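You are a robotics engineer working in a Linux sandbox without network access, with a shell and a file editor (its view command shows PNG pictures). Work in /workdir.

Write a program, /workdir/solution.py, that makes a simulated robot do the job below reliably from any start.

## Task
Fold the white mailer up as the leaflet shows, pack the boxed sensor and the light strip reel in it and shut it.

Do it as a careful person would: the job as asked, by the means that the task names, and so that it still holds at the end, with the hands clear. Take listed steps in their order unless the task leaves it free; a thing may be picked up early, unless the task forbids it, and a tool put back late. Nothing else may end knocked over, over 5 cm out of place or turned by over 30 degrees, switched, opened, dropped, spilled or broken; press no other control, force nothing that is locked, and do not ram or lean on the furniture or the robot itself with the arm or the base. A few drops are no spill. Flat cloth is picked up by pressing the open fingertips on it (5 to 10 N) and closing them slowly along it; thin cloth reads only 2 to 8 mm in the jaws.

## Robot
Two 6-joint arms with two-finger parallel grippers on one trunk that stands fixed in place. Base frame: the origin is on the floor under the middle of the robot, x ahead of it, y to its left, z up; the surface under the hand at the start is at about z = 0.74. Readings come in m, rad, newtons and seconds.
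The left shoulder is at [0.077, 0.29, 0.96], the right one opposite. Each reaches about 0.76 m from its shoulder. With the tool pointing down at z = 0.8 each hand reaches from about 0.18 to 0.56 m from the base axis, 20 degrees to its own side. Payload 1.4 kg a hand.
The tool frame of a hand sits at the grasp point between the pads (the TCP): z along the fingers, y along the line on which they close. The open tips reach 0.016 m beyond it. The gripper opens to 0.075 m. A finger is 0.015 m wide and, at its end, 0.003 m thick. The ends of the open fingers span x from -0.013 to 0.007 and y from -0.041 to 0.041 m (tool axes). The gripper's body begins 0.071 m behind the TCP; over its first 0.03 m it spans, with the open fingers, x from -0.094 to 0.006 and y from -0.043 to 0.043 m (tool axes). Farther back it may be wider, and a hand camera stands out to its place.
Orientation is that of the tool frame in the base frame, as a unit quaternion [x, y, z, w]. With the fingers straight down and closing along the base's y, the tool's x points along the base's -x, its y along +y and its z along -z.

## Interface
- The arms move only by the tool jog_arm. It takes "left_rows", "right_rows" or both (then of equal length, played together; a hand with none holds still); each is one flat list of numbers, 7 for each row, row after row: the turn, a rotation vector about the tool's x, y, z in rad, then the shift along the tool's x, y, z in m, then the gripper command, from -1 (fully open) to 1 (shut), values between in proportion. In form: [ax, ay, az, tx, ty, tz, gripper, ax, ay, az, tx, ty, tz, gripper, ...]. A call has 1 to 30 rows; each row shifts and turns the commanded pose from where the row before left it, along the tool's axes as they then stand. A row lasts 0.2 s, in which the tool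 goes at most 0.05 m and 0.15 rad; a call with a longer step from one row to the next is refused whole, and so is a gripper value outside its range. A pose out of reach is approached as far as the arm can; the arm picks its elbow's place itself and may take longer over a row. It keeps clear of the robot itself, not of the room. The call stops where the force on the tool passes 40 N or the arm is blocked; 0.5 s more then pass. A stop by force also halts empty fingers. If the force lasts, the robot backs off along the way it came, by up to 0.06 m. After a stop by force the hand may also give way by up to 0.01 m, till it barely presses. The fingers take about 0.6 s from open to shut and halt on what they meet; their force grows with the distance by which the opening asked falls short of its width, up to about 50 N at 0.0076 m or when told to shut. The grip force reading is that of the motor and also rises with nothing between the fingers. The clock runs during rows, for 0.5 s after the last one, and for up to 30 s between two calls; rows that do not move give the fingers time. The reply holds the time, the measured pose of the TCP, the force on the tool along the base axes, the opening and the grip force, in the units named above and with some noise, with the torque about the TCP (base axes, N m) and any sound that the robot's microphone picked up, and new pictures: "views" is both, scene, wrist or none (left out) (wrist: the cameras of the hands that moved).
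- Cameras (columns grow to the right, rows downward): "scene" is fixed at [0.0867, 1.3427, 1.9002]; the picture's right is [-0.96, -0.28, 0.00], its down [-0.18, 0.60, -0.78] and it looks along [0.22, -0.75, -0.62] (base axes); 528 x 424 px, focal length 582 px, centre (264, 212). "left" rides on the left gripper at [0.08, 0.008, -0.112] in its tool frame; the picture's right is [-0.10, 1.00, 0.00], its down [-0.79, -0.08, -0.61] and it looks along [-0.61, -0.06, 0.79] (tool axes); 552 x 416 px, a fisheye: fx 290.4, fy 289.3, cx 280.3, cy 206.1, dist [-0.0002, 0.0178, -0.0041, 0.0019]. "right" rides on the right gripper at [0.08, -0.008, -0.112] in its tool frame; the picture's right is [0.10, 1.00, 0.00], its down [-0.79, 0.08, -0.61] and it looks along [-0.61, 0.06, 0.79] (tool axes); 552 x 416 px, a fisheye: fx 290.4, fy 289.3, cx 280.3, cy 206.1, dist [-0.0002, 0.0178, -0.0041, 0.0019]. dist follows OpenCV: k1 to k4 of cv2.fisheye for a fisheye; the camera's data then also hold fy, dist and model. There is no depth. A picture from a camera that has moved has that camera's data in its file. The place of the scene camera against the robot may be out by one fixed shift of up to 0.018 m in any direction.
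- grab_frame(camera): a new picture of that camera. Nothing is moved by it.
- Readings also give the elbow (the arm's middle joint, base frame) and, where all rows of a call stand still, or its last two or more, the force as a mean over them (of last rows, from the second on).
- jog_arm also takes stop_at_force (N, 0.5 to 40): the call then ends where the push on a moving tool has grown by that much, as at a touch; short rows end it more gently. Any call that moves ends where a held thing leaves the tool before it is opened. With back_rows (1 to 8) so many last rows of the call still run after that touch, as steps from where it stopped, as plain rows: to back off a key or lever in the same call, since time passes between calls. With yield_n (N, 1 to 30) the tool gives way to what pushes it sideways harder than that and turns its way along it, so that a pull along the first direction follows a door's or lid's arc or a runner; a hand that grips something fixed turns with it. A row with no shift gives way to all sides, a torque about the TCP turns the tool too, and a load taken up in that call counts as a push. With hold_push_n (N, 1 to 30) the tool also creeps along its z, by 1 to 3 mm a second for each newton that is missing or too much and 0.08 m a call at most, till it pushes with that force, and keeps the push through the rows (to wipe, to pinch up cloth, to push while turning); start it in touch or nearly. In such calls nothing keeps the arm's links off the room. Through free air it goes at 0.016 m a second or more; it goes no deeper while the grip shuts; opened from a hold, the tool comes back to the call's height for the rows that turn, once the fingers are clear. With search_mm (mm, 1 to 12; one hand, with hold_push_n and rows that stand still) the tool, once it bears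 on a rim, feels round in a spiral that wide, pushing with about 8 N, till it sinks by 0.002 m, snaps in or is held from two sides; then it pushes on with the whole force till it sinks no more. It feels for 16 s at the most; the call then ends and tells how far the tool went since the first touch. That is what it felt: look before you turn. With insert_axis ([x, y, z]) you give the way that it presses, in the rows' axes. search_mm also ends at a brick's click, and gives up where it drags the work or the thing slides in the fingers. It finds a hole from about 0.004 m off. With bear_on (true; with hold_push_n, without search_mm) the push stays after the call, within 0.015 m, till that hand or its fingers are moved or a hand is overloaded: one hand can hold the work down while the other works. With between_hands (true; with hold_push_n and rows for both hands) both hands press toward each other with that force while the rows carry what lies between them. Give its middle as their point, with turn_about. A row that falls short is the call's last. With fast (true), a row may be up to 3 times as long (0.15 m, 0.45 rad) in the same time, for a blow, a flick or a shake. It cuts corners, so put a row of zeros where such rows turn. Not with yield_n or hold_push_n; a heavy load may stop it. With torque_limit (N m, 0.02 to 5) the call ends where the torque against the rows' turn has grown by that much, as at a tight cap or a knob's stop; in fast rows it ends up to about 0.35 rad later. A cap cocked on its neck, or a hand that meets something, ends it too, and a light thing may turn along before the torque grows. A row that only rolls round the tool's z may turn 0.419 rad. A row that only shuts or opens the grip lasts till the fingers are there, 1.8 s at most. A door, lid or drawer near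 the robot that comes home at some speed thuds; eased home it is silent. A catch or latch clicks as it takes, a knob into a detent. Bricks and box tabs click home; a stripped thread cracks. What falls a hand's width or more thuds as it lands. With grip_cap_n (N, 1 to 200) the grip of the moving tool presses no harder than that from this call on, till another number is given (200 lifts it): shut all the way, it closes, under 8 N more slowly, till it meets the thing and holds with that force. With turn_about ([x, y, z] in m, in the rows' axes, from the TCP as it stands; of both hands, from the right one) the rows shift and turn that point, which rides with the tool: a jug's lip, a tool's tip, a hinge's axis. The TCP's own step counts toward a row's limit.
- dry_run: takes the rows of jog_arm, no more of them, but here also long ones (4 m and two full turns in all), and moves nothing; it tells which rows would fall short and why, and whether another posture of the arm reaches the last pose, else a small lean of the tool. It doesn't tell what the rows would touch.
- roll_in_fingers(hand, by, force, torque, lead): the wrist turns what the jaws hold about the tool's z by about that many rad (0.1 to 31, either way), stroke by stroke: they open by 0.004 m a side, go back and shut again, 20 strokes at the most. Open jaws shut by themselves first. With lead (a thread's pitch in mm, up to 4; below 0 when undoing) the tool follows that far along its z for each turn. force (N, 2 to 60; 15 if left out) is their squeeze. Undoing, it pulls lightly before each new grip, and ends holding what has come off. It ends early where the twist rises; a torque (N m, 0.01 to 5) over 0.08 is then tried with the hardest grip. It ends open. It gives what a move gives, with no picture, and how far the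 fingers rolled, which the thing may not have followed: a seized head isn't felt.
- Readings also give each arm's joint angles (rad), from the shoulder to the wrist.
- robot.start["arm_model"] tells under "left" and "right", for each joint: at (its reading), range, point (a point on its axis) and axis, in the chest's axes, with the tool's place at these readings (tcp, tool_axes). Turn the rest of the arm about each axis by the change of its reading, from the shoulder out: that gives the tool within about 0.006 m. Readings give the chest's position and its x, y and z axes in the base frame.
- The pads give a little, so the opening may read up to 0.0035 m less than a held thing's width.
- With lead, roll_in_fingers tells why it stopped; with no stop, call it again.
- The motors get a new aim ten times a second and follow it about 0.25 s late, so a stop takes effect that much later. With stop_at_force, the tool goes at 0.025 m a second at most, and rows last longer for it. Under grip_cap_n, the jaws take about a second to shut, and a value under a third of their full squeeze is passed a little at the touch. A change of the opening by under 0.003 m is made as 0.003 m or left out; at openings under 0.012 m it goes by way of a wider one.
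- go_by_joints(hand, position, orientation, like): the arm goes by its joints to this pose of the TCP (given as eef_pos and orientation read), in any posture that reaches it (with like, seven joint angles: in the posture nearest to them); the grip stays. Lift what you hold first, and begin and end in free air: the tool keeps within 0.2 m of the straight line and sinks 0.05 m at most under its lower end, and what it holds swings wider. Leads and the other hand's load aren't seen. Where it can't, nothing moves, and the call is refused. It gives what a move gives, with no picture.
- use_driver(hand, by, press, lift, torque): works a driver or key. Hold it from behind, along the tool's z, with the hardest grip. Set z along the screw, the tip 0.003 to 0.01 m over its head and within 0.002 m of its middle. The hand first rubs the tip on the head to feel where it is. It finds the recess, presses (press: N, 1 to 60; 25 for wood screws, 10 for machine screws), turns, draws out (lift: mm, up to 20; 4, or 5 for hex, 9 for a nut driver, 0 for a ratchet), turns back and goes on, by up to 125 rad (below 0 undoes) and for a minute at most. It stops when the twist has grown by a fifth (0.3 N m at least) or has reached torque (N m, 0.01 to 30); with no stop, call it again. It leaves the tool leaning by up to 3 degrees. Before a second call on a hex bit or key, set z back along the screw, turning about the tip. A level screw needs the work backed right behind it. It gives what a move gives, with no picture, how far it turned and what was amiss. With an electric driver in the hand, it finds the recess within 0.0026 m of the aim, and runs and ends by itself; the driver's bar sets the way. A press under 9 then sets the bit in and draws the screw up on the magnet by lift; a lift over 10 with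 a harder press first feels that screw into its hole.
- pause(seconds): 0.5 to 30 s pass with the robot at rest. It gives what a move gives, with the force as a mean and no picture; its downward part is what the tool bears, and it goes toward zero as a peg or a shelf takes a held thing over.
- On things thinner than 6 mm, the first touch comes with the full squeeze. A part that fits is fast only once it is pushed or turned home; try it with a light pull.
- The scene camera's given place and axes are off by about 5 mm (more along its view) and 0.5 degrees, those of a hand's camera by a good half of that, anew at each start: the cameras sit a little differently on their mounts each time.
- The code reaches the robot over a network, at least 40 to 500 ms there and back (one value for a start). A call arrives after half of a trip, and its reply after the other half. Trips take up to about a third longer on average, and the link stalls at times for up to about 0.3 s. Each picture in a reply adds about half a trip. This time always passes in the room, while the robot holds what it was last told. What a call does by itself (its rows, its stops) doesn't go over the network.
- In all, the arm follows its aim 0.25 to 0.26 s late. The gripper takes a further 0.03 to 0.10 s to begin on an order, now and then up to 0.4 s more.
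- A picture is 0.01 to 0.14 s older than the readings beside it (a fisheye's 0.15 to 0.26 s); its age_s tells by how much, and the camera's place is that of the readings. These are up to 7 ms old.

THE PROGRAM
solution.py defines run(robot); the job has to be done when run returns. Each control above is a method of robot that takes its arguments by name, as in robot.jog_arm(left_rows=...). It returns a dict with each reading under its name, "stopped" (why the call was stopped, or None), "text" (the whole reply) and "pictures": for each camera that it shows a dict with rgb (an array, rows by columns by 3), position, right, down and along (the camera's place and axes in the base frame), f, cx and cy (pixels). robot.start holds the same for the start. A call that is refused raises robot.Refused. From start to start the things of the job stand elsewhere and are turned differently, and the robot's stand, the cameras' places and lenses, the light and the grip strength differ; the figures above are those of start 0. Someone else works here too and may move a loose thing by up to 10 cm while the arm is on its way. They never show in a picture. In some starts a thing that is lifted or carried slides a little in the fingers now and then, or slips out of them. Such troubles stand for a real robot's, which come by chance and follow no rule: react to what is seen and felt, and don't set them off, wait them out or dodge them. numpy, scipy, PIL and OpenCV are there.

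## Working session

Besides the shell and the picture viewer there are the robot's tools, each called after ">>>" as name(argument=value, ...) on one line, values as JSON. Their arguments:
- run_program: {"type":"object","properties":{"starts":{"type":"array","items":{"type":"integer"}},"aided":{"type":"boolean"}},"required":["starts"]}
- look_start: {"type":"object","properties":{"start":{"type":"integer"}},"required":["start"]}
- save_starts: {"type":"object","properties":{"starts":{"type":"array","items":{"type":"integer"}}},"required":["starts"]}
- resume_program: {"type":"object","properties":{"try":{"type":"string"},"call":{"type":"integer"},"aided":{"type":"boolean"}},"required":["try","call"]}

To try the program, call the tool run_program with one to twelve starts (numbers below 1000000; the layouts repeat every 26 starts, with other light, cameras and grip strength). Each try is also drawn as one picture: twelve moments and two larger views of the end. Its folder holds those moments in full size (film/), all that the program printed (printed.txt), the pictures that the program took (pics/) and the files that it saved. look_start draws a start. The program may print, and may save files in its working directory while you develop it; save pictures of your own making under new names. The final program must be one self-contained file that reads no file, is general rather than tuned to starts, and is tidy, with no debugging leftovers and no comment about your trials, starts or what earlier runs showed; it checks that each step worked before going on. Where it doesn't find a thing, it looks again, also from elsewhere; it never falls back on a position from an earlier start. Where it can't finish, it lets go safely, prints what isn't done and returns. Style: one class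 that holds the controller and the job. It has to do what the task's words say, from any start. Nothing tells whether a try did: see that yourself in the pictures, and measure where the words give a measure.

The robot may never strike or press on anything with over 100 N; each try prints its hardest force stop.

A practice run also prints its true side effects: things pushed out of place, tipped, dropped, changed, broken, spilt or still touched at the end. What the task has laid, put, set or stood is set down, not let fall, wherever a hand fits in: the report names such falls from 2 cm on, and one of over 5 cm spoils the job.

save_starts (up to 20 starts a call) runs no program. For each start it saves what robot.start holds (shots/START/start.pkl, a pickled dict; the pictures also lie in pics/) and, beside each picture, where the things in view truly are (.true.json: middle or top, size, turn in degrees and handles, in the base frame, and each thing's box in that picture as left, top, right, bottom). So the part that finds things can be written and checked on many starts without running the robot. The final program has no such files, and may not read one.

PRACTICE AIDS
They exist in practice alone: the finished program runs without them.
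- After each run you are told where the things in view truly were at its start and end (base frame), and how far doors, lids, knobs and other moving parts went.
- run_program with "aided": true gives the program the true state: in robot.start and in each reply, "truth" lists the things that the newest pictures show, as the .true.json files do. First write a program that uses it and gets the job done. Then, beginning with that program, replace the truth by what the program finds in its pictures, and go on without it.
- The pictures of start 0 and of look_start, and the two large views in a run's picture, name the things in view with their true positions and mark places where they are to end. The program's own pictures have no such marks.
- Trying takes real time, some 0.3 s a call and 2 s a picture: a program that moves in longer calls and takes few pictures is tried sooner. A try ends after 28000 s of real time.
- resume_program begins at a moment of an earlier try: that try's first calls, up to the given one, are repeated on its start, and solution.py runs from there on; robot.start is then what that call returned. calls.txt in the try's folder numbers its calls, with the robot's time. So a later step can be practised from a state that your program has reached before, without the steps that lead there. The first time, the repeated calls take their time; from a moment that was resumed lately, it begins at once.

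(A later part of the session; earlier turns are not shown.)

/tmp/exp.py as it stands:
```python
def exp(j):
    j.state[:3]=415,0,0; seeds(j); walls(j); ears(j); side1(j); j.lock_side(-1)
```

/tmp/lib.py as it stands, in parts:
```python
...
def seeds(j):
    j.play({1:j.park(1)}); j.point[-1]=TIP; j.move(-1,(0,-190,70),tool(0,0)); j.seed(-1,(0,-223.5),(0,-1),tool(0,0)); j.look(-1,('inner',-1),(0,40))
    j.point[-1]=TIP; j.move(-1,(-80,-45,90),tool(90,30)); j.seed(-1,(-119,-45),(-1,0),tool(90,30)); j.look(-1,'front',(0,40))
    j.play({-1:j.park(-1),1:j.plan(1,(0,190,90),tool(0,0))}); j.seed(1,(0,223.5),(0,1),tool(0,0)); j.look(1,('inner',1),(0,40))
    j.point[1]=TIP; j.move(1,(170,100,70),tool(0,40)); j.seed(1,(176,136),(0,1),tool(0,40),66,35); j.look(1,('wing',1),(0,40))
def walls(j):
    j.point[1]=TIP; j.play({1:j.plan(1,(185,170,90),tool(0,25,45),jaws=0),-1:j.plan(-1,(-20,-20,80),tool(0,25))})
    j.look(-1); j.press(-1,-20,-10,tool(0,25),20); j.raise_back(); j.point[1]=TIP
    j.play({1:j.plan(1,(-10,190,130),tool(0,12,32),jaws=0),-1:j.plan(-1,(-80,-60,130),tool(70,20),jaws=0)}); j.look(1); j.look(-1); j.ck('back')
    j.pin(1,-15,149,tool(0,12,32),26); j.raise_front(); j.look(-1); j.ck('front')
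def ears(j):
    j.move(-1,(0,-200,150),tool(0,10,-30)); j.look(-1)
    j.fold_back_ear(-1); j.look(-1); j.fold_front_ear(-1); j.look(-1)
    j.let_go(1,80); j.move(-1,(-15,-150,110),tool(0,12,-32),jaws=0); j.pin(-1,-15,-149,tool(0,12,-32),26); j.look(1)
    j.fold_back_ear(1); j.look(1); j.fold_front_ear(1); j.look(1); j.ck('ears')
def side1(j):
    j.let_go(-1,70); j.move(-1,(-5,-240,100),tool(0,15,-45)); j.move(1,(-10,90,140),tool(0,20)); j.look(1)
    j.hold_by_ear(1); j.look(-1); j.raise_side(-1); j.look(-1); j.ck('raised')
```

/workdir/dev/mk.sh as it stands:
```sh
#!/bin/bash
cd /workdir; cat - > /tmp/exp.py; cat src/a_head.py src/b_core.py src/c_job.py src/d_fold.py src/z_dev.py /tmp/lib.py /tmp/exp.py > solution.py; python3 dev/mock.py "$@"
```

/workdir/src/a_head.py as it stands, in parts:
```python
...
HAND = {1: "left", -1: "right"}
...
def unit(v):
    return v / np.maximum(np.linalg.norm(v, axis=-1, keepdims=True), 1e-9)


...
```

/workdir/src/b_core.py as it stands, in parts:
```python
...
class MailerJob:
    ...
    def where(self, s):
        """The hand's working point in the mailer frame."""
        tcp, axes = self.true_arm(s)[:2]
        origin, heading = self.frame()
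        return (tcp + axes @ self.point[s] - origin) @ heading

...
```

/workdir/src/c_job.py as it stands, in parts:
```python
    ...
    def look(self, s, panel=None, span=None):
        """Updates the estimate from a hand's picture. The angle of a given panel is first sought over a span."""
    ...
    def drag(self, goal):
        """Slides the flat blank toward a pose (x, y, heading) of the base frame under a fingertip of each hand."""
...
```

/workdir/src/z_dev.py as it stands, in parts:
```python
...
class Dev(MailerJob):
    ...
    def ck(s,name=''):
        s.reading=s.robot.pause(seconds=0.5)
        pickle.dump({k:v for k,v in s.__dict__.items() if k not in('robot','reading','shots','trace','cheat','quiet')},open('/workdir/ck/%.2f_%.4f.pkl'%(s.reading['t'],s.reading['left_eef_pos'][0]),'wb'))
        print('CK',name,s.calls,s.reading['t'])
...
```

```bash
cd /workdir; cat src/c_job.py; cat src/d_fold.py; cat src/z_dev.py
```

```text
    # ---------------------------------------------------------------- looking after the mailer

    def look(self, s, panel=None, span=None):
        """Updates the estimate from a hand's picture. The angle of a given panel is first sought over a span."""
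        view = self.take_view(s)
        self.forget(ARM[s] + WOBBLE, 0, 0.0015)
        start = self.state.copy()
        if panel:
            angles = np.radians(np.arange(span[0], span[1] + 1, 2.0))
            scores = []
            for start[ANGLE[panel]] in angles:
                scores.append(self.match(view, start, panel))
            self.forget([ANGLE[panel]], angles[np.argmax(scores)], 0.1)
            start = self.state.copy()
        state, cov, edges = self.fit(view, start)
        found = edges["found"][~edges["rim"]]
        if found.sum() < 25 or found.mean() < 0.6:
            return False
        self.state, self.cov = state, cov
        return True

    def find_blank(self, view):
        """Seeks the flat blank anywhere in a view."""
        before, best = (self.state.copy(), self.cov.copy()), None
        self.forget(ARM[view["s"]] + WOBBLE, 0, 0.0015)
        for pose in self.search_mailer(view):
            self.forget(POSE, pose, [50, 50, 0.2])
            state, cov, edges = self.fit(view, self.state, (20, 14, 9, 6, 4, 3))
            found = edges["found"][~edges["rim"]]
            if found.sum() > 120 and found.mean() > 0.75 and (best is None or found.mean() > best[0]):
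                best = found.mean(), state, cov
        self.state, self.cov = best[1:] if best else before
        return best is not None

    def in_base(self, place, axes):
        """A place and tool axes of the base frame (height over the table) in the mailer frame."""
        origin, heading = self.frame()
        return (np.add(place, [0, 0, TABLE]) - origin) @ heading, heading.T @ axes

    def survey(self):
        """Looks over the table from several postures, which finds the blank and calibrates the arms."""
        postures = [((310, 170, 300), 0, 12), ((380, 130, 250), -50, 5), ((330, 330, 300), 25, 10), ((330, 170, 300), -10, 25)]
        views = {s: [] for s in HAND}
        for (x, y, z), heading, tilt in postures:
            self.play({s: self.plan(s, *self.in_base((x, s * y, z), tool(s * heading, tilt))) for s in HAND}, rest=2)
            for s in HAND:
                views[s].append(self.take_view(s))
        for s in HAND:
            self.calibrate_camera(views[s])
        found = False
        for pair in zip(*views.values()):
            for view in pair:
                if not found:
                    found = self.find_blank(view)
                    continue
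                self.forget(ARM[view["s"]] + WOBBLE, 0, 0.0015)
                state, cov, edges = self.fit(view, self.state, (30, 20, 14, 9, 6, 4, 3))
                if edges["found"].sum() > 60 and edges["found"][~edges["rim"]].mean() > 0.75:
                    self.state, self.cov = state, cov
        return found

    def margin(self, s, place, axes, point=TIP):
        """How far (rad) the arm is from a limit with a point of the hand at a place of the mailer frame."""
        origin, heading = self.frame()
        return inverse(s, origin + heading @ (place - axes @ point), heading @ axes)[1]

    def park(self, s):
        """Rows that take a hand up and out to its side."""
        self.point[s] = TIP
        place, axes = self.in_base((300, s * 330, 220), tool(0, 10))
        here = self.where(s)
        return self.plan(s, [(*here[:2], max(here[2], 110)), place], [self.frame()[1].T @ self.aim[s][1], axes], (0, 0, 0))

    def bear_down(self, s, x, y, axes, force, share=0.5):
        """Presses with both open fingertips and rocks the hand until the one on the tool's +y side bears its share."""
        self.move(s, (x, y, 2), stride=4, rest=0)
        self.move(s, (x, y, 2), force=-15 * Z, rest=1)
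        rocker = unit(np.cross(axes[:, 1], Z))
        for _ in range(4):
            torque = np.array(self.reading[HAND[s] + "_wrist_torque"]) * 1000 @ self.frame()[1] @ rocker
            excess = torque / (15 * self.jaws[s]) + 0.5 - share
            self.note("share", share + excess)
            if abs(excess) < 0.2:
                break
            axes = about(rocker, 3 * np.clip(excess, -0.6, 0.6)) @ axes
            self.move(s, (x, y, 2), axes, rest=0)
        self.move(s, (x, y, 2), force=-force * Z, rest=0)
        return axes

    def press(self, s, x, y, axes, force, gap=75.0):
        """Holds flat card down with both open fingertips. Gives the tool axes at which they bear evenly."""
        self.point[s] = lowest_edge(axes)
        self.settle(s, [(x, y, 40), (x, y, 10)], axes, gap, tolerance=1.5)
        return self.bear_down(s, x, y, axes, force)

    def pin(self, s, x, y, axes, force):
        """Holds flat card down with the shut fingertips."""
        self.point[s] = lowest_edge(axes)
        self.settle(s, [(x, y, 45), (x, y, 10)], axes, 0, tolerance=1.5)
        self.move(s, (x, y, 2), stride=4, rest=0)
        self.move(s, [(x, y, 2)] * 3, force=np.outer([0.2, 0.6, 1], -force * Z), rest=0)

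    def let_go(self, s, rise=30):
        here = self.where(s)
        self.move(s, [here, here + 6 * Z, here + rise * Z], force=(0, 0, 0), rest=0)

    def drag(self, goal):
        """Slides the flat blank toward a pose (x, y, heading) of the base frame under a fingertip of each hand."""
        origin, heading = self.frame()
        swing = np.degrees((goal[2] - self.state[2] + np.pi) % (2 * np.pi) - np.pi)
        shift = np.array([goal[0] - origin[0], goal[1] - origin[1], 0]) @ heading
        axes = {s: heading.T @ tool(-s * 10, 8, s * 6) for s in HAND}

        def route(grip, share, count=4):
            return np.array([shift * part + about(Z, swing * part) @ grip + 3 * Z for part in np.linspace(0, share, count)])

        def room(s, path):
            reach = min(self.margin(s, place + lift * Z, axes[s]) for place in path for lift in (-25, 60))
            return min(reach - 0.1, ((origin + path @ heading.T)[:, 0].min() - max(self.table_edge + 15, 310)) / 200)

        best = -np.inf, None, None
        for share in (1, 0.6, 0.35, 0.15):
            routes = [route(grip, share) for grip in GRIPS]
            rooms = {s: [room(s, path) for path in routes] for s in HAND}
            for i, j in np.ndindex(len(GRIPS), len(GRIPS)):
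                apart = ((routes[i] - routes[j]) @ heading[1]).min()
                merit = min(rooms[1][i], rooms[-1][j], (apart - 160) / 600)
                best = max(best, (merit + share * (merit > 0), share, {1: GRIPS[i], -1: GRIPS[j]}), key=lambda option: option[0])
        _, share, grips = best
        self.note("drag", *best[:2], *grips.values())
        paths = {s: route(grips[s], share, int(share * (np.linalg.norm(shift) + 160 * abs(np.radians(swing))) / 18) + 2) for s in HAND}
        self.point = {s: lowest_edge(axes[s]) for s in HAND}
        self.play({s: self.plan(s, [paths[s][0] + z * Z for z in (60, 9)], axes[s], jaws=0) for s in HAND})
        self.play({s: self.plan(s, [paths[s][0]] * 3, force=np.outer([0, -2, -5], Z), stride=4) for s in HAND}, rest=0)
        first, extra = {s: self.where(s) for s in HAND}, {s: np.zeros(3) for s in HAND}
        for k in [*range(1, len(paths[1])), -1, -1, -1]:
            ahead = {s: paths[s][k] + first[s] - paths[s][0] for s in HAND}
            self.play({s: self.plan(s, ahead[s], force=extra[s] - 5 * Z, stride=9) for s in HAND}, rest=0)
            extra = {s: self.make_up(s, ahead[s], extra[s]) for s in HAND}
            self.note("drag", *[ahead[s] - self.where(s) for s in HAND], *extra.values(), trace=1)
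        last = {s: self.where(s) for s in HAND}
        self.play({s: self.plan(s, [last[s] + z * Z for z in (0, 8, 70)], force=(0, 0, 0)) for s in HAND}, rest=2)
        before, after = (complex(*(each[1] - each[-1])[:2]) for each in (first, last))
        turned = np.angle(after / before)
        moved = (last[1] + last[-1] - turn(turned * Z) @ (first[1] + first[-1])) / 2
        self.forget(POSE, [*(origin + heading @ moved)[:2], self.state[2] + turned], [10, 10, 0.08])
        self.note("expected", self.state[:2], np.degrees(self.state[2]))

    def seed(self, s, edge, outward, level, gap=75.0, lift=45):
        """Starts a fold: one fingertip presses inside the crease, the other pinches the free edge and lifts it."""
        edge, outward = np.array([*edge, 0.0]), np.array([*outward, 0.0])
        hinge, across = np.cross(outward, Z), np.sign(level[:, 1] @ outward) * Y
        self.point[s] = lowest_edge(level) + across * gap / 2
        self.settle(s, edge + 8 * outward + 35 * Z, about(hinge, -7) @ level, gap, tolerance=2)
        self.look(s)
        self.settle(s, edge + 8 * outward + 7 * Z, tolerance=2)
        self.move(s, [edge + 8 * outward] * 2, force=[0 * Z, -2.5 * Z], stride=4, rest=0)
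        self.follow(s, [edge - 4 * outward], about(hinge, -7) @ level, -2.5 * Z, stride=4, insist=6)
        edge = self.where(s) * [1, 1, 0]
        for roll in np.arange(-4, 14, 1.8):
            self.move(s, edge, about(hinge, roll) @ level, -25 * Z, stride=4, rest=0)
            torque = np.array(self.reading[HAND[s] + "_wrist_torque"]) * 1000 @ self.frame()[1] @ hinge
            self.note("share", roll, 0.5 - torque / (25 * gap))
            if 0.5 - torque / (25 * gap) > 0.72:
                break
        self.set_jaws(s, gap - 9, 12, 3)
        self.point[s] = lowest_edge(level) - across * self.gap(s) / 2
        place = self.where(s) * [1, 1, 0] + 2 * Z
        self.note("gap", self.gap(s), place)
        self.move(s, place, about(hinge, lift) @ level, -25 * Z, swing=0.07)
        self.note("gap", self.gap(s), peek=s)
        self.set_jaws(s, 75, rest=2)
        self.move(s, [place + 4 * Z, place + 45 * Z], [about(hinge, lift) @ level, about(hinge, 10) @ level], (0, 0, 0))

    # ---------------------------------------------------------------- folding

    def assume(self, panel, degrees, spread=8.0):
        self.forget([ANGLE[panel]], np.radians(degrees), np.radians(spread))

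    def wing_path(self, s, angles, push=2.2):
        """Places, tool axes and forces with which the jaws, as a fork round a wing of the lid, swing the back wall."""
        path = []
        for angle in angles:
            wing = np.interp(angle, [0, 10, 20, 40, 60, 80, 100, 130, 150], [45, 35, 25, 20, 15, 5, 0, -10, -16])
            slant = np.interp(angle, [0, 10, 20, 40, 60, 80, 140], [-25, -20, -10, 5, 15, 35, 45])
            place = self.on_card(("wing", s), (185, s * 96, -1.5), {"back": angle, "lid": 0, ("wing", s): wing})[0]
            path.append((place, about(Y, -angle) @ tool(0, -slant, s * (90 - wing)), push * about(Y, -angle) @ Z))
        return zip(*path)

    def raise_back(self):
        shovel = tool(0, 25, 45)
        self.point[1] = TIP + 12.5 * Y
        self.settle(1, [(185, 152, 30), (185, 150, 9)], shovel, 25)
        self.move(1, (185, 150, 3), force=-1 * Z)
        self.follow(1, [(185, 125, 3), (185, 104, 3)], shovel, (0, -2, -1), stride=6)
        self.point[1] = TIP + 4 * Y
        self.move(1, (185, 94, 9), force=(0, -2, 0), jaws=9, stride=2)
        self.follow(1, *self.wing_path(1, [3, 10, 20, 34, 50, 68, 84]))
        self.follow(1, *self.wing_path(1, [66, 48], push=0.5))
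        self.assume("back", 46)
        self.let_go(-1, 70)
        self.move(-1, (0, -150, 70), tool(0, 10, -35), jaws=0)
        self.pin(-1, 0, -149, tool(0, 10, -35), 28)
        self.follow(1, *self.wing_path(1, [68, 88, 106, 122, 134, 143, 149]))
        self.note("peak", peek=-1)
        self.robot.pause(seconds=3)
        self.follow(1, *self.wing_path(1, [130, 105, 80], push=0.7))
        self.assume("back", 76)
        self.assume(("wing", 1), 4)
        self.move(1, self.where(1) - 65 * self.frame()[1].T @ self.aim[1][1][:, 2], force=(0, 0, 0), jaws=30)
        self.let_go(-1, 70)

    def hold_by_ear(self, s):
        """Takes a back ear and presses it onto the floor, which holds the mailer with its back wall upright."""
        def place(wall, ear):
            return self.on_card(("back ear", s), (88, s * 127, 0), {"back": wall, ("back ear", s): ear})[0]

        wall = self.angle("back")
        start, axes = place(wall, self.angle(("back ear", s))), tool(0, np.interp(wall, [62, 92], [22, 38]))
        self.point[s] = TIP
        self.move(s, start - 70 * axes[:, 2], axes, (0, 0, 0), 34)
        self.settle(s, start, tolerance=2.5)
        self.set_jaws(s, 0, 35, 5)
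        self.note("gap", self.gap(s))
        self.move(s, [place(80, 88), place(92, 88), place(92, 88)], tool(0, 38, -s * 3), [-X, -X - 4 * Z, -10 * Z], stride=8)
        self.assume("back", 91, 1)
        self.assume(("back ear", s), 88, 3)

    def front_path(self, angles, push=None):
        """Places, tool axes and forces with which the shut right fingers swing the front wall."""
        path = []
        for angle in angles:
            axes = about(Y, -np.interp(angle, [30, 90, 140], [17, 5, -8])) @ tool(90, 28)
            edge, card = self.on_card("front", (-119, 68, -1.5), {"front": angle})
            face = self.on_card("front", (-106, 68, -5), {"front": angle})[0]
            share, force = np.interp(angle, [75, 95], [0, 1]), push or np.interp(angle, [120, 145, 162], [4.5, 10, 20])
            path.append(((1 - share) * (edge + axes @ [0, 5.5, 14]) + share * face, axes, force * unit(card[:, 2] + 0.8 * X * (angle < 60))))
        return zip(*path)

    def raise_front(self):
        places, axes, forces = self.front_path([self.angle("front"), 24, 34, 46, 60, 74, 88, 104, 120, 134, 144, 152, 158, 162])
        self.point[-1] = TIP
        self.settle(-1, [places[0] + [-10, 0, 50], places[0] + [-10, 0, 3]], axes[0], 0)
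        self.follow(-1, places, axes, forces, stride=6)
        self.robot.pause(seconds=2)
        self.note("peak", self.where(-1), peek=1)
        self.follow(-1, *self.front_path([150, 128, 104, 80], push=1))
        self.assume("front", 90)
        for s in HAND:
            self.assume(("front ear", s), -30, 12)
        self.move(-1, [self.where(-1) + [-10, 0, 50], (-60, -30, 130)], force=(0, 0, 0))

    def back_ear_path(self, s, angles, push=2.5):
        """Places, tool axes and forces with which shut fingers swing a back ear in."""
        path = []
        for angle in angles:
            share = np.clip(angle / 135, 0, 1)
            place, card = self.on_card(("back ear", s), (71, s * 130, -7), {("back ear", s): angle})
            path.append((place, tool(s * 15 * share, 38 * share, s * (43 - 15 * share)), push * card[:, 2]))
        return zip(*path)

    def fold_back_ear(self, s):
        places, axes, forces = self.back_ear_path(s, [0, 20, 42, 64, 86, 106, 124, 140, 152])
        clear = places[0] - 12 * unit(forces[0])
        self.point[s] = TIP
        self.move(s, clear - 70 * axes[0][:, 2] + 30 * Z, axes[0], (0, 0, 0), 0)
        self.settle(s, [clear - 30 * axes[0][:, 2], clear], tolerance=2)
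        self.follow(s, places[1:], axes[1:], forces[1:])
        self.note("peak", peek=s)
        self.follow(s, *self.back_ear_path(s, [125, 98, 70], push=0.5))
        self.assume(("back ear", s), 78)
        self.move(s, self.where(s) - 90 * self.frame()[1].T @ self.aim[s][1][:, 2], force=(0, 0, 0))

    def front_ear_path(self, s, angles, wall=None):
        """Places and tool axes of jaws that hold a front ear from above."""
        path = []
        for angle in angles:
            place, card = self.on_card(("front ear", s), (-93, s * 124, 0), {("front ear", s): angle, "front": wall or self.angle("front")})
            path.append((place, card @ np.c_[-s * Y, -s * Z, X]))
        return zip(*path)

    def fold_front_ear(self, s):
        (place, _), (_, axes) = self.front_ear_path(s, [max(self.angle(("front ear", s)) + 20, -10), 22])
        self.point[s] = TIP
        self.move(s, place - 70 * axes[:, 2], axes, (0, 0, 0), 60)
        self.settle(s, place, tolerance=2.5)
        self.set_jaws(s, 0, 20, 5)
        self.note("gap", self.gap(s))
        self.move(s, *self.front_ear_path(s, range(30, 160, 18), 87), swing=0.14, rest=4)
        self.note("peak", peek=-s)
        self.move(s, *self.front_ear_path(s, [135, 115], 87), swing=0.14, rest=0)
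        self.move(s, *self.front_ear_path(s, [100, 85], 92), swing=0.14)
        self.assume(("front ear", s), 83)
        self.set_jaws(s, 30)
        self.move(s, self.where(s) + 60 * Z)

    def side_path(self, s, angles, push=2.3):
        """Places, tool axes and forces with which the jaws, as a fork round the inner wall, swing the outer wall."""
        path = []
        for angle in angles:
            inner = np.interp(angle, [0, 40], [45, 10])
            place = self.on_card(("inner", s), (-5, s * 178, -1.5), {("outer", s): angle, ("top", s): 0, ("inner", s): inner})[0]
            path.append((place, tool(0, 15, s * (90 - angle - inner)), push * about(X, s * angle) @ Z))
        return zip(*path)

    def raise_side(self, s):
        shovel = tool(0, 15, s * 45)
        self.point[s] = TIP + s * 22.5 * Y
        self.settle(s, [(-5, s * 240, 40), (-5, s * 232, 9)], shovel, 45, tolerance=2)
        self.move(s, (-5, s * 225, 3), force=-1 * Z, rest=0)
        self.follow(s, [(-5, s * 205, 3), (-5, s * 187, 3)], shovel, (0, -s * 2, -1), stride=6)
        self.point[s] = TIP + s * 4.5 * Y
        self.move(s, (-5, s * 176, 10), force=(0, -s * 2, 0), jaws=9, stride=2)
        self.follow(s, *self.side_path(s, [5, 14, 26, 42, 58, 74, 88]))
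        self.note("peak", peek=-s)
        self.follow(s, *self.side_path(s, [66, 44], push=0.4))
        self.assume(("outer", s), 42)
        self.assume(("inner", s), 15)
        self.move(s, self.where(s) - 75 * self.frame()[1].T @ self.aim[s][1][:, 2], force=(0, 0, 0), jaws=25)

    def roll_path(self, s):
        """Places of the inner fingertip, tool axes, forces and openings for rolling the inner wall over and down.

        The stiff crease on top of the outer wall gives first only while the finger pushes close to it.
        """
        start = self.angle(("outer", s))
        steps = [  # outer, top and inner angle, distance from the inner crease, lean, opening, force
            (start - 14, 0, 20, 16, 68, 0, 0), (56, 2, 22, 15, 66, 0, 2), (72, 2, 22, 15, 60, 20, 2.2), (89, 4, 23, 15, 52, 45, 2.5),
            (90, 10, 28, 14, 48, 45, 6), (90, 20, 31, 14, 46, 45, 10), (90, 38, 31, 14, 45, 45, 12), (90, 56, 31, 14, 45, 45, 13),
            (90, 74, 31, 14, 45, 45, 13.5), (90, 90, 33, 14, 42, 45, 14), (90, 85, 40, 26, 36, 48, 6), (90, 85, 50, 38, 26, 46, 4),
            (90, 85, 66, 42, 14, 32, 3)]
        path = []
        for outer, top, inner, along, lean, gap, force in steps:
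            place, card = self.on_card(("inner", s), (-5, s * (163 + along), -1.5), {("outer", s): outer, ("top", s): top, ("inner", s): inner})
            push = card[:, 2] if top + inner < 100 else -Z
            path.append((place, tool(0, 15, s * lean), force * push, gap))
        return zip(*path)

    def lock_side(self, s):
        places, axes, forces, gaps = self.roll_path(s)
        self.point[s] = TIP
        self.move(s, [(-5, s * 250, self.where(s)[2]), places[0] - 50 * axes[0][:, 2], places[0]], axes[0], jaws=0)
        self.follow(s, places[1:], axes[1:], forces[1:], gaps[1:], finger=-s)
        self.point[s] = TIP + s * 5 * Y
        self.move(s, (-5, s * 95, 22), tool(0, 15), -2 * Z, jaws=10, stride=2)
        self.note("shut", self.gap(s), self.where(s), peek=s)
        self.set_jaws(s, 0, 20, 5)
        self.note("squeezed", self.gap(s), self.where(s), peek=s)

import pickle, os, glob
np.set_printoptions(precision=1, suppress=True, linewidth=200)
TRUE={'front':'front wall','back':'back wall','lid':'lid','tuck':'tuck flap'}; SHORT={'front':'F','back':'B','lid':'LID','tuck':'TUCK'}
for _s in HAND:
    for _n,_t,_k in (('front ear','front ear','fe'),('back ear','back ear','be'),('outer','outer wall','o'),('top','wall top','t'),('inner','inner wall','i'),('wing','lid wing','w')):
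        TRUE[_n,_s]=HAND[_s]+' '+_t; SHORT[_n,_s]=HAND[_s][0].upper()+_k
class Spy:
    def __init__(s,r,j): s.r=r; s.j=j; s.start=r.start; s.Refused=r.Refused
    def __getattr__(s,n):
        def f(**k):
            o=getattr(s.r,n)(**k); s.j.calls+=1; s.j.soak(o)
            if n=='jog_arm':
                x=[l for l in o['text'].split('\n') if l and not l.startswith(('left_','right_','t:','chest','pictures','stops so')) and 'joints allow' not in l]
                if x or o['stopped']: print('   !!',s.j.calls,str(x)[:150])
            return o
        return f
class Dev(MailerJob):
    def __init__(s,robot):
        s.calls=0; s.truth={}; s.shots=[]; s.fresh=set(); s.quiet=False; s.trace=0; s.cheat=True
        super().__init__(Spy(robot,s))
        if robot.start['t']>0:
            key=lambda f:(round(abs(float(f[12:].split('_')[0])-robot.start['t'])*0.01+abs(float(f[12:-4].split('_')[1])-robot.start['left_eef_pos'][0]),3),-os.path.getmtime(f))
            s.__dict__.update(pickle.load(open(min(glob.glob('/workdir/ck/*.pkl'),key=key),'rb'))); s.quiet=False
        s.soak(robot.start)
    def soak(s,r):
        for t in r.get('truth',[]) or []:
            n=t['name'].replace('white mailer ',''); s.truth[n]=t; s.fresh.add(n)
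        seen={t['name'].replace('white mailer ',''):t for t in r.get('truth',[]) or []}
        for w in('front','back'):
            for h in HAND:
                e=seen.get(TRUE[w+' ear',h])
                if e and TRUE[w] not in seen:
                    x=np.array(e['axis'])*h*(1 if w=='back' else -1); d=np.radians(s.truth['white mailer']['yaw']+90)
                    s.truth[TRUE[w]]=dict(s.truth.get(TRUE[w],{}),now=np.degrees(np.arctan2(x[2],(x[0]*np.cos(d)+x[1]*np.sin(d))*(1 if w=='back' else -1)))); s.fresh.add(TRUE[w])
    def ck(s,name=''):
        s.reading=s.robot.pause(seconds=0.5)
        pickle.dump({k:v for k,v in s.__dict__.items() if k not in('robot','reading','shots','trace','cheat','quiet')},open('/workdir/ck/%.2f_%.4f.pkl'%(s.reading['t'],s.reading['left_eef_pos'][0]),'wb'))
        print('CK',name,s.calls,s.reading['t'])
    def make_view(s,h,pic):
        s.shots.append(dict(cam=HAND[h],pic=pic,tag=str(s.calls),read={k:v for k,v in s.reading.items() if k not in('pictures','truth')},truth=dict(s.truth),fresh=set(s.fresh),state=s.state.copy(),cov=s.cov.copy(),rising={k:v.copy() for k,v in s.rising.items()},white=dict(s.white)))
        return super().make_view(h,pic)
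    def peek(s,*cams,tag=''):
        s.fresh=set()
        for c in cams:
            p=s.robot.grab_frame(camera=HAND.get(c,c))['pictures'][HAND.get(c,c)]
            if c in HAND: s.make_view(c,p)
            else: s.shots.append(dict(cam=c,pic=p,tag=str(s.calls)))
        s.show(tag)
    def show(s,tag=''):
        m=s.truth.get('white mailer')
        if not m: return
        a=' '.join('%s=%d'%(SHORT[p],round(s.truth[n]['now']))+('(%d)'%round(s.angle(p)) if tag=='look' else '') for p,n in TRUE.items() if n in s.fresh and (abs(s.truth[n]['now'])>0.7 or abs(s.angle(p))>1.5))
        print('  #%d'%(len(s.shots)-1),tag,a,'| %.0f %.0f %.1f d'%(*s.state[:2],np.degrees(s.state[2])),np.array(m['centre'][:2])*1000-s.state[:2],'%.1f'%((m['yaw']+90-np.degrees(s.state[2])+180)%360-180),'tilt %d'%m['tilt'] if m['tilt'] else '')
    def look(s,*a,**k):
        s.fresh=set(); s.doubt(POSE,[3,3,0.03]) if s.cheat else 0; ok=super().look(*a,**k)
        if not s.quiet or not ok: s.show('look' if ok else 'LOOKFAIL')
        if s.cheat: s.adopt()
        if s.cheat and not ok: ok=super().look(a[0]); s.adopt(); print('   again',ok,s.state[:2],np.degrees(s.state[2]).round(1))
        return ok
    def adopt(s):
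        for p,n in TRUE.items():
            if n in s.truth: s.forget([ANGLE[p]],np.radians(s.truth[n]['now']),0.01)
    def note(s,tag,*v,peek=None,trace=None):
        if s.quiet or (trace and not s.trace): return
        if trace and s.trace>1: s.fresh=set(); [s.robot.grab_frame(camera=c) for c in ('scene',HAND[-trace])]; tag=' '.join('%s=%d'%(SHORT[p],round(s.truth[n]['now'])) for p,n in TRUE.items() if n in s.fresh and abs(s.truth[n]['now']-s.angle(p))>3)
        print('  ',tag,*[np.round(x,2) if np.ndim(x)==0 else np.round(x,1) for x in v])
        if peek is not None: s.peek(peek)
    def say(s,h): print('  ',HAND[h][0],s.where(h),'F',np.array(s.reading[HAND[h]+'_force'])@s.frame()[1],'g%.1f'%s.gap(h))
def run(robot):
    j=Dev(robot)
    try: exp(j)
    except AssertionError: print('ASSERT')
    finally: pickle.dump(j.shots,open('shots.pkl','wb'))
```

```bash
cd /workdir; ls ck | tail -30; dev/mk.sh ck30.7 <<'E'
def exp(j):
    j.trace=1
    j.drag((402,0,0))
    j.look(1); j.look(-1)
    j.ck('dragged')
E
```

```text
225.00_0.5021.pkl
262.00_0.3746.pkl
263.40_0.3645.pkl
28.70_0.4015.pkl
295.10_0.3600.pkl
296.60_0.3575.pkl
30.70_0.3120.pkl
315.70_0.3662.pkl
321.40_0.3789.pkl
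34.00_0.4081.pkl
34.80_0.4113.pkl
345.20_0.3575.pkl
38.60_0.3095.pkl
396.60_0.3451.pkl
403.10_0.3618.pkl
42.60_0.3774.pkl
434.90_0.3353.pkl
448.60_0.3450.pkl
453.20_0.3720.pkl
458.80_0.3723.pkl
462.10_0.3449.pkl
464.20_0.3645.pkl
480.70_0.3450.pkl
482.30_0.3646.pkl
484.40_0.3649.pkl
484.90_0.3621.pkl
485.90_0.3450.pkl
487.70_0.3628.pkl
489.60_0.3649.pkl
490.60_0.3621.pkl
mock t=9
```

>>> resume_program(try="050_start11", call=27, aided=true)

```text
start 11: the program ran to its end; ended at 41 s after 10 calls; force stops 0; side effects: none; picture: runs/052_start11/film.png
truly, at the start (base frame, m): white mailer middle [0.413, 0.002, 0.741], turned -74.0 degrees; boxed sensor middle [0.352, 0.436, 0.749], turned -175.0 degrees; white mailer inside top [0.417, 0.003, 0.743], turned -74.0 degrees; light strip reel middle [0.461, -0.386, 0.748], turned -156.0 degrees; white mailer right front ear middle [0.36, -0.132, 0.741], turned to -0.0 degrees (shut 90.0, open 0.0); white mailer right outer wall middle [0.447, -0.118, 0.741], turned to -0.0 degrees (shut 90.0, open 0.0); white mailer right wall top middle [0.456, -0.152, 0.741], turned to 0.0 degrees (shut 90.0, open 0.0); white mailer right inner wall middle [0.465, -0.185, 0.741], turned to 0.0 degrees (shut 90.0, open 0.0); white mailer left inner wall middle [0.361, 0.189, 0.741], turned to 0.0 degrees (shut 90.0, open 0.0); white mailer left wall top middle [0.37, 0.156, 0.741], turned to 0.0 degrees (shut 90.0, open 0.0); white mailer front wall middle [0.329, -0.021, 0.741], turned to 0.0 degrees (shut 90.0, open 0.0); white mailer left outer wall middle [0.379, 0.123, 0.741], turned to -0.0 degrees (shut 90.0, open 0.0); white mailer left front ear middle [0.299, 0.09, 0.741], turned to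 -0.0 degrees (shut 90.0, open 0.0); white mailer left back ear middle [0.466, 0.136, 0.741], turned to 0.0 degrees (shut 90.0, open 0.0); white mailer right back ear middle [0.527, -0.085, 0.741], turned to 0.0 degrees (shut 90.0, open 0.0); white mailer back wall middle [0.498, 0.026, 0.741], turned to -0.0 degrees (shut 90.0, open 0.0)
truly, at the end (base frame, m): white mailer middle [0.391, -0.004, 0.742], turned -89.0 degrees; boxed sensor middle [0.352, 0.436, 0.749], turned -175.0 degrees; white mailer inside top [0.395, -0.004, 0.743], turned -89.0 degrees; light strip reel middle [0.461, -0.386, 0.748], turned -156.0 degrees; white mailer right inner wall middle [0.393, -0.198, 0.742], turned to 0.0 degrees (shut 90.0, open 0.0); white mailer left inner wall middle [0.389, 0.19, 0.742], turned to 0.0 degrees (shut 90.0, open 0.0); white mailer right wall top middle [0.393, -0.164, 0.742], turned to -0.0 degrees (shut 90.0, open 0.0); white mailer left wall top middle [0.389, 0.156, 0.742], turned to -0.0 degrees (shut 90.0, open 0.0); white mailer right outer wall middle [0.393, -0.129, 0.742], turned to -0.0 degrees (shut 90.0, open 0.0); white mailer left outer wall middle [0.39, 0.121, 0.742], turned to -0.0 degrees (shut 90.0, open 0.0); white mailer right back ear middle [0.479, -0.118, 0.742], turned to 0.0 degrees (shut 90.0, open 0.0); white mailer right front ear middle [0.306, -0.12, 0.742], turned to 0.0 degrees (shut 90.0, open 0.0); white mailer left back ear middle [0.476, 0.112, 0.742], turned to 0.0 degrees (shut 90.0, open 0.0); white mailer left front ear middle [0.303, 0.11, 0.742], turned to 0.0 degrees (shut 90.0, open 0.0); white mailer left lid wing middle [0.565, 0.103, 0.742], turned to 0.0 degrees (shut 90.0, open 0.0); white mailer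 right lid wing middle [0.567, -0.107, 0.742], turned to 0.0 degrees (shut 90.0, open 0.0)
truly, parts that move: white mailer right front ear turns from 90 (shut) to 0 (open) degrees: -0 at the start, -0 to -0 on the way, 0 at the end; white mailer right outer wall turns from 90 (shut) to 0 (open) degrees: -0 at the start, -0 to -0 on the way, -0 at the end; white mailer right wall top turns from 90 (shut) to 0 (open) degrees: 0 at the start, 0 to 0.1 on the way, -0 at the end; white mailer right inner wall turns from 90 (shut) to 0 (open) degrees: 0 at the start, 0 to 0 on the way, 0 at the end; white mailer left inner wall turns from 90 (shut) to 0 (open) degrees: 0 at the start, 0 to 0 on the way, 0 at the end; white mailer left wall top turns from 90 (shut) to 0 (open) degrees: 0 at the start, 0 to 0 on the way, -0 at the end; white mailer front wall turns from 90 (shut) to 0 (open) degrees: 0 at the start, 0 to 0 on the way, 0 at the end; white mailer left outer wall turns from 90 (shut) to 0 (open) degrees: -0 at the start, -0 to -0 on the way, -0 at the end
   drag 1.37 1 [  0 190   0] [   0 -190    0]
   drag [14.4 -1.6  0.7] [ 7.2 -0.7  0.4] [ 1.1 -0.  -0.3] [ 0.6 -0.2 -0.1]
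   drag [14.  -1.6  0.8] [ 7.  -0.6  0.4] [ 2.1 -0.1 -0.5] [ 1.1 -0.3 -0.3]
   drag [14.  -1.4  0.7] [ 6.9 -0.6  0.4] [ 3.1 -0.1 -0.7] [ 1.6 -0.4 -0.4]
   drag [13.2 -1.4  0.6] [ 6.4 -0.5  0.7] [ 4.1 -0.1 -1. ] [ 2.1 -0.6 -0.4]
   expected [392.2   0.8] 1.03
  #0 look  | 391 1 1.0 d [-0.3 -4.5] 0.0 
  #1 look  | 392 1 1.1 d [-1.2 -4.9] -0.1 
CK dragged 37 41.0
```

```bash
cd /workdir; python3 - <<'E'
import re
p='src/c_job.py'; t=open(p).read()
t=t.replace("""        first, extra = {s: self.where(s) for s in HAND}, {s: np.zeros(3) for s in HAND}
        for k in [*range(1, len(paths[1])), -1, -1, -1]:
            ahead = {s: paths[s][k] + first[s] - paths[s][0] for s in HAND}
""","""        first, extra = {s: self.where(s) for s in HAND}, {s: 2.5 * unit(paths[s][1] - paths[s][0]) for s in HAND}
        for k in [*range(1, len(paths[1])), *[-1] * 8]:
            ahead = {s: paths[s][k] + first[s] - paths[s][0] for s in HAND}
            if k < 0 and max(np.linalg.norm(ahead[s] - self.where(s)) for s in HAND) < 4:
                break
""")
open(p,'w').write(t)
E
dev/mk.sh ck41.0 <<'E'
def exp(j):
    j.trace=1
    j.drag((402,0,0))
    j.trace=0
    j.look(1); j.look(-1)
    seeds(j); j.ck('seeded'); walls(j); ears(j); side1(j)
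E
```

```text
6:walls/raise_back l Lw=1
6:ears/fold_back_ear r Rbe=4 Rw=1
6:ears/fold_front_ear r Rw=1 LID=2
6:ears/fold_back_ear l Lbe=3 Lw=0
6:ears/fold_front_ear l Lw=1 LID=2
6:side1/raise_side r Ri=0 Rw=1 TUCK=1 LID=1
mock t=309
```

>>> resume_program(try="052_start11", call=37, aided=true)

```text
start 11: the program ran to its end; ended at 431 s after 303 calls; force stops 3, the hardest at 64 N; side effects: none; picture: runs/053_start11/film.png
truly, at the start (base frame, m): white mailer middle [0.413, 0.002, 0.741], turned -74.0 degrees; boxed sensor middle [0.352, 0.436, 0.749], turned -175.0 degrees; white mailer inside top [0.417, 0.003, 0.743], turned -74.0 degrees; light strip reel middle [0.461, -0.386, 0.748], turned -156.0 degrees; white mailer right front ear middle [0.36, -0.132, 0.741], turned to -0.0 degrees (shut 90.0, open 0.0); white mailer right outer wall middle [0.447, -0.118, 0.741], turned to -0.0 degrees (shut 90.0, open 0.0); white mailer right wall top middle [0.456, -0.152, 0.741], turned to 0.0 degrees (shut 90.0, open 0.0); white mailer right inner wall middle [0.465, -0.185, 0.741], turned to 0.0 degrees (shut 90.0, open 0.0); white mailer left inner wall middle [0.361, 0.189, 0.741], turned to 0.0 degrees (shut 90.0, open 0.0); white mailer left wall top middle [0.37, 0.156, 0.741], turned to 0.0 degrees (shut 90.0, open 0.0); white mailer front wall middle [0.329, -0.021, 0.741], turned to 0.0 degrees (shut 90.0, open 0.0); white mailer left outer wall middle [0.379, 0.123, 0.741], turned to -0.0 degrees (shut 90.0, open 0.0); white mailer left front ear middle [0.299, 0.09, 0.741], turned to -0.0 degrees (shut 90.0, open 0.0); white mailer left back ear middle [0.466, 0.136, 0.741], turned to 0.0 degrees (shut 90.0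, open 0.0); white mailer right back ear middle [0.527, -0.085, 0.741], turned to 0.0 degrees (shut 90.0, open 0.0); white mailer back wall middle [0.498, 0.026, 0.741], turned to -0.0 degrees (shut 90.0, open 0.0)
truly, at the end (base frame, m): white mailer middle [0.373, -0.114, 0.741], turned -57.0 degrees; boxed sensor middle [0.352, 0.436, 0.749], turned -175.0 degrees; white mailer inside top [0.376, -0.112, 0.743], turned -57.0 degrees; light strip reel middle [0.461, -0.386, 0.748], turned -156.0 degrees; white mailer left back ear middle [0.367, 0.02, 0.769], turned to 1.4 degrees (shut 90.0, open 0.0); white mailer right lid wing middle [0.518, -0.145, 0.85], turned to 0.1 degrees (shut 90.0, open 0.0); white mailer left lid wing middle [0.4, 0.029, 0.851], turned to 8.6 degrees (shut 90.0, open 0.0); white mailer right back ear middle [0.493, -0.173, 0.769], turned to 1.2 degrees (shut 90.0, open 0.0); white mailer right outer wall middle [0.442, -0.218, 0.741], turned to -0.0 degrees (shut 90.0, open 0.0); white mailer right wall top middle [0.461, -0.248, 0.742], turned to 0.4 degrees (shut 90.0, open 0.0); white mailer right inner wall middle [0.479, -0.275, 0.751], turned to 16.8 degrees (shut 90.0, open 0.0); white mailer right front ear middle [0.364, -0.257, 0.742], turned to 1.0 degrees (shut 90.0, open 0.0); white mailer lid middle [0.46, -0.057, 0.85], turned to 0.2 degrees (shut 90.0, open 0.0); white mailer left inner wall middle [0.268, 0.048, 0.75], turned to 15.1 degrees (shut 90.0, open 0.0); white mailer left wall top middle [0.286, 0.02, 0.742], turned to 0.5 degrees (shut 90.0, open 0.0); white mailer back wall middle [0.431, -0.076, 0.77], turned to 66.3 degrees (shut 90.0, open 0.0)
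truly, parts that move: white mailer right front ear turns from 90 (shut) to 0 (open) degrees: -0 at the start, -0 to 2 on the way, 1 at the end; white mailer right outer wall turns from 90 (shut) to 0 (open) degrees: -0 at the start, -0.1 to 2.2 on the way, -0 at the end; white mailer right wall top turns from 90 (shut) to 0 (open) degrees: 0 at the start, 0 to 11.3 on the way, 0.4 at the end; white mailer right inner wall turns from 90 (shut) to 0 (open) degrees: 0 at the start, 0 to 44.1 on the way, 16.8 at the end; white mailer left inner wall turns from 90 (shut) to 0 (open) degrees: 0 at the start, 0 to 40.9 on the way, 15.1 at the end; white mailer left wall top turns from 90 (shut) to 0 (open) degrees: 0 at the start, 0 to 13 on the way, 0.5 at the end; white mailer front wall turns from 90 (shut) to 0 (open) degrees: 0 at the start, 0 to 0.8 on the way, 0.1 at the end; white mailer left outer wall turns from 90 (shut) to 0 (open) degrees: -0 at the start, -0.1 to 0.3 on the way, 0 at the end
 arm can: row 8 (row 8: joint 4 at its end (1 is at the shoulder); short by 0.004 m and 0.052 rad)'
   !! 255 ['right hand out of reach, approached as far as the arm can: row 2 (row 2: joint 4 at its end (1 is at the shoulder); short by 0.004 m and 0.035 rad)'
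   !! 257 ['right hand out of reach, approached as far as the arm can: row 2 (row 2: joint 4 at its end (1 is at the shoulder); short by 0.041 m and 0.017 rad)'
  #25 look B=75(74) LID=1(1) Lbe=-1(-1) Li=15(15) Lw=6(6) Rfe=1(83) | 410 -4 11.3 d [ 2.1 -2. ] -0.3 
   !! 260 ['right hand out of reach, approached as far as the arm can: row 6 (row 6: joint 4 at its end (1 is at the shoulder); short by 0.029 m and 0.07 rad)']
  #26 look B=75(75) LID=1(1) Lbe=-1(-1) Li=15(15) Lw=6(6) Ri=17(17) | 411 -3 11.0 d [ 1.5 -3.3] 0.0 
   peak
  #27  B=73 Lbe=2 Li=15 Lw=7 Rbe=1 Ri=17 | 411 -3 11.0 d [-13.5 -91.3] 11.0 
  #28 LOOKFAIL B=73 Lbe=1 Li=15 Lw=7 Rfe=1 Rbe=1 Ri=17 | 411 -3 11.0 d [-15.5 -93.3] 12.0 
   again False [410.5  -2.7] 11.0
   !! 288 ["left hand out of reach, approached as far as the arm can: row 4 (row 4: the arm would meet the robot's body; short by 0.014 m and 0.087 rad)"]
   !! 289 ["left hand out of reach, approached as far as the arm can: row 1 (row 1: the arm would meet the robot's body; short by 0.006 m and 0.105 rad)"]
   !! 290 ['stopped in row 5 (left hand): the force on the tool passed its limit at 64 N (the readings are from after the stop); the commanded pose is now the m
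   !! 291 ["left hand out of reach, approached as far as the arm can: row 1 (row 1: the arm would meet the robot's body; short by 0.026 m and 0.017 rad)"]
   !! 292 ["left hand out of reach, approached as far as the arm can: row 1 (row 1: the arm would meet the robot's body; short by 0.005 m and 0.017 rad)"]
   gap 0.2
   peak
  #30  B=81 Lbe=1 Li=15 Lw=9 Rbe=1 | 411 -3 11.0 d [ -32.5 -129.3] 21.0 
  #31 LOOKFAIL B=78 Lbe=1 Lw=9 Rfe=1 Rbe=1 Ri=17 | 411 -3 11.0 d [ -32.5 -129.3] 21.0 
   again False [410.5  -2.7] 11.0
CK ears 304 388.2
  #33 LOOKFAIL B=78 Lbe=1 Lw=9 Rfe=1 Rbe=1 Ri=17 | 411 -3 11.0 d [ -32.5 -129.3] 21.0 
   again False [410.5  -2.7] 11.0
   gap 0.0
  #35 LOOKFAIL B=78 Lbe=1 Li=15 Lw=9 Rfe=1 Rbe=1 Ri=17 | 411 -3 11.0 d [ -32.5 -129.3] 21.0 
   again False [410.5  -2.7] 11.0
   peak
  #37  B=66 Lbe=1 Li=15 Lw=9 Rbe=1 | 411 -3 11.0 d [ -37.5 -111.3] 22.0 
  #38 LOOKFAIL B=66 Lbe=1 Li=15 Lw=9 Rfe=1 Rbe=1 Ro=0 Ri=17 | 411 -3 11.0 d [ -37.5 -111.3] 22.0 
   again False [410.5  -2.7] 11.0
CK raised 340 431.1
```

```bash
cd /workdir; cat runs/053_start11/printed.txt | cut -c1-220 | head -90
```

```text
   drag 1.37 1 [  0 190   0] [   0 -190    0]
   drag [ 0.6 -1.8  0.1] [1.4 0.5 0.3] [ 2.5 -0.4 -0.1] [ 2.6 -0.4  0. ]
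   expected [401.    0.6] -0.1
  #0 look  | 398 0 0.6 d [-1.8 -5.2] -0.6 
  #1 look  | 398 -0 0.3 d [-2.1 -4.8] -0.3 
  #2 look  | 399 -0 0.4 d [-2.6 -5. ] -0.4 
   share -4.0 -0.0
   share -2.2 0.09
   share -0.4 0.6
   share 1.4 0.93
   gap 74.3 [  -2.9 -142.7    2. ]
   gap 65.7
  #3  Rt=11 Ri=44 | 399 -0 0.4 d [-1.6 -1. ] -0.4 
  #4 look Ri=17(17) | 397 7 0.9 d [ 0.1 -7.9] -0.9 
  #5 look Ri=17(17) | 398 6 0.3 d [-1.  -7.2] -0.3 
   share -4.0 0.04
   share -2.2 0.17
   share -0.4 0.78
   gap 67.3 [-54.3 -51.3   2. ]
   gap 65.2
  #6  F=1 Ri=17 | 398 6 0.3 d [-1.  -7.2] -0.3 
   !! 86 ['stopped in row 2 (right hand): the force on the tool passed its limit at 40 N (the readings are from after the stop); the commanded pose is now the 
  #7 look F=1(0) Ri=17(17) | 401 6 0.3 d [-4.4 -6.5] -0.3 
  #8 look F=1(1) Ri=17(17) | 397 2 0.4 d [ 0.3 -3.3] -0.4 
   share -4.0 -0.0
   share -2.2 0.12
   share -0.4 0.5
   share 1.4 0.84
   gap 74.2 [  0.2 145.1   2. ]
   gap 65.9
  #9  F=1 Lt=13 Li=41 Ri=17 | 397 2 0.4 d [ 0.3 -6.3] -0.4 
  #10 look F=1(1) Li=15(15) Ri=17(17) | 396 -0 0.5 d [ 1.  -3.6] -0.5 
  #11 look Li=15(15) | 398 -2 0.5 d [-0.9 -1.8] -0.5 
   share -4.0 -0.0
   share -2.2 0.25
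   share -0.4 0.74
   gap 64.6 [164.2  66.1   2. ]
   gap 58.0
  #12  F=1 Li=15 Lw=14 | 398 -2 0.5 d [-2.9 -5.8] -1.5 
  #13 look F=1(1) Li=15(15) Lw=14(10) | 394 -9 -0.2 d [-1.3  1.3] -0.8 
CK seeded 134 169.3
  #14 look F=1(1) Li=15(15) Lw=14(14) Ri=17(17) | 391 -2 -1.1 d [ 1.6 -5.8] 0.1 
   share 1.07
   share 0.12
   share 0.99
   share 0.03
   peak
  #15  B=139 Lbe=-4 Li=15 Lw=-4 Rfe=1 Rbe=-5 Ri=17 | 391 -2 -1.1 d [-11.4 -10.8] 1.1 
  #16 look F=1(1) B=76(77) LID=1(0) Lbe=-1(0) Li=15(15) Lw=6(8) Rfe=1(0) | 383 -7 1.2 d [-2.7 -6. ] -1.2 
  #17 look F=1(1) B=76(77) LID=1(1) Lbe=-1(-1) Li=15(15) Lw=6(6) Rfe=1(1) | 378 -9 0.7 d [ 2.  -4.1] -0.7 
CK back 189 240.2
   !! 199 ['stopped in row 2 (right hand): the force on the tool passed its limit at 44 N (the readings are from after the stop); the commanded pose is now the 
   peak [-9.1 58.7  5.5]
  #18  B=75 LID=1 Lbe=-1 Li=15 Lw=6 Rfe=1 Rbe=-1 | 378 -9 0.7 d [25.  -2.1] 6.3 
  #19 LOOKFAIL F=0 B=75 LID=1 Lfe=0 Lbe=-1 Li=15 Lw=6 Rfe=1 | 378 -9 0.7 d [25.  -2.1] 6.3 
   again True [397.4  -5.3] 6.1
CK front 222 278.4
  #21 look B=75(74) Lbe=-1(-1) Li=15(15) Lw=6(6) Ri=17(17) | 401 -5 6.9 d [ 2.3 -5.8] 0.1 
   peak
  #22  B=75 Lbe=-1 Li=15 Rfe=1 Rbe=1 Ri=17 | 401 -5 6.9 d [11.3 -0.8] 4.1 
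  #23 look B=75(74) Lbe=-1(-1) Li=15(15) Lw=6(6) Rfe=1(1) Rbe=1(78) Ri=17(17) | 406 -1 11.7 d [ 6.2 -5.1] -0.7 
   !! 244 ["right hand out of reach, approached as far as the arm can: row 7 (row 7: the arm would meet the robot's body; short by 0.041 m and 0.14 rad)"]
   !! 245 ['right hand out of reach, approached as far as the arm can: row 2 (row 2: joint 4 at its end (1 is at the shoulder); short by 0.022 m and 0.122 rad)'
   !! 246 ['right hand out of reach, approached as far as the arm can: row 1 (row 1: joint 4 at its end (1 is at the shoulder); short by 0.038 m and 0.035 rad)'
   !! 247 ['right hand out of reach, approached as far as the arm can: row 1 (row 1: joint 4 at its end (1 is at the shoulder); short by 0.022 m and 0.052 rad)'
   gap 0.4
   peak
  #24  B=75 LID=1 Lbe=-1 Li=15 Lw=6 Rfe=1 | 406 -1 11.7 d [ 6.2 -5.1] -0.7 
   !! 254 ['right hand out of reach, approached as far as the arm can: row 8 (row 8: joint 4 at its end (1 is at the shoulder); short by 0.004 m and 0.052 rad)'
   !! 255 ['right hand out of reach, approached as far as the arm can: row 2 (row 2: joint 4 at its end (1 is at the shoulder); short by 0.004 m and 0.035 rad)'
   !! 257 ['right hand out of reach, approached as far as the arm can: row 2 (row 2: joint 4 at its end (1 is at the shoulder); short by 0.041 m and 0.017 rad)'
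  #25 look B=75(74) LID=1(1) Lbe=-1(-1) Li=15(15) Lw=6(6) Rfe=1(83) | 410 -4 11.3 d [ 2.1 -2. ] -0.3 
   !! 260 ['right hand out of reach, approached as far as the arm can: row 6 (row 6: joint 4 at its end (1 is at the shoulder); short by 0.029 m and 0.07 rad)']
  #26 look B=75(75) LID=1(1) Lbe=-1(-1) Li=15(15) Lw=6(6) Ri=17(17) | 411 -3 11.0 d [ 1.5 -3.3] 0.0 
   peak
  #27  B=73 Lbe=2 Li=15 Lw=7 Rbe=1 Ri=17 | 411 -3 11.0 d [-13.5 -91.3] 11.0 
  #28 LOOKFAIL B=73 Lbe=1 Li=15 Lw=7 Rfe=1 Rbe=1 Ri=17 | 411 -3 11.0 d [-15.5 -93.3] 12.0 
   again False [410.5  -2.7] 11.0
   !! 288 ["left hand out of reach, approached as far as the arm can: row 4 (row 4: the arm would meet the robot's body; short by 0.014 m and 0.087 rad)"]
   !! 289 ["left hand out of reach, approached as far as the arm can: row 1 (row 1: the arm would meet the robot's body; short by 0.006 m and 0.105 rad)"]
   !! 290 ['stopped in row 5 (left hand): the force on the tool passed its limit at 64 N (the readings are from after the stop); the commanded pose is now the m
   !! 291 ["left hand out of reach, approached as far as the arm can: row 1 (row 1: the arm would meet the robot's body; short by 0.026 m and 0.017 rad)"]
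   !! 292 ["left hand out of reach, approached as far as the arm can: row 1 (row 1: the arm would meet the robot's body; short by 0.005 m and 0.017 rad)"]
   gap 0.2
   peak
  #30  B=81 Lbe=1 Li=15 Lw=9 Rbe=1 | 411 -3 11.0 d [ -32.5 -129.3] 21.0 
  #31 LOOKFAIL B=78 Lbe=1 Lw=9 Rfe=1 Rbe=1 Ri=17 | 411 -3 11.0 d [ -32.5 -129.3] 21.0 
   again False [410.5  -2.7] 11.0
CK ears 304 388.2
  #33 LOOKFAIL B=78 Lbe=1 Lw=9 Rfe=1 Rbe=1 Ri=17 | 411 -3 11.0 d [ -32.5 -129.3] 21.0 
```

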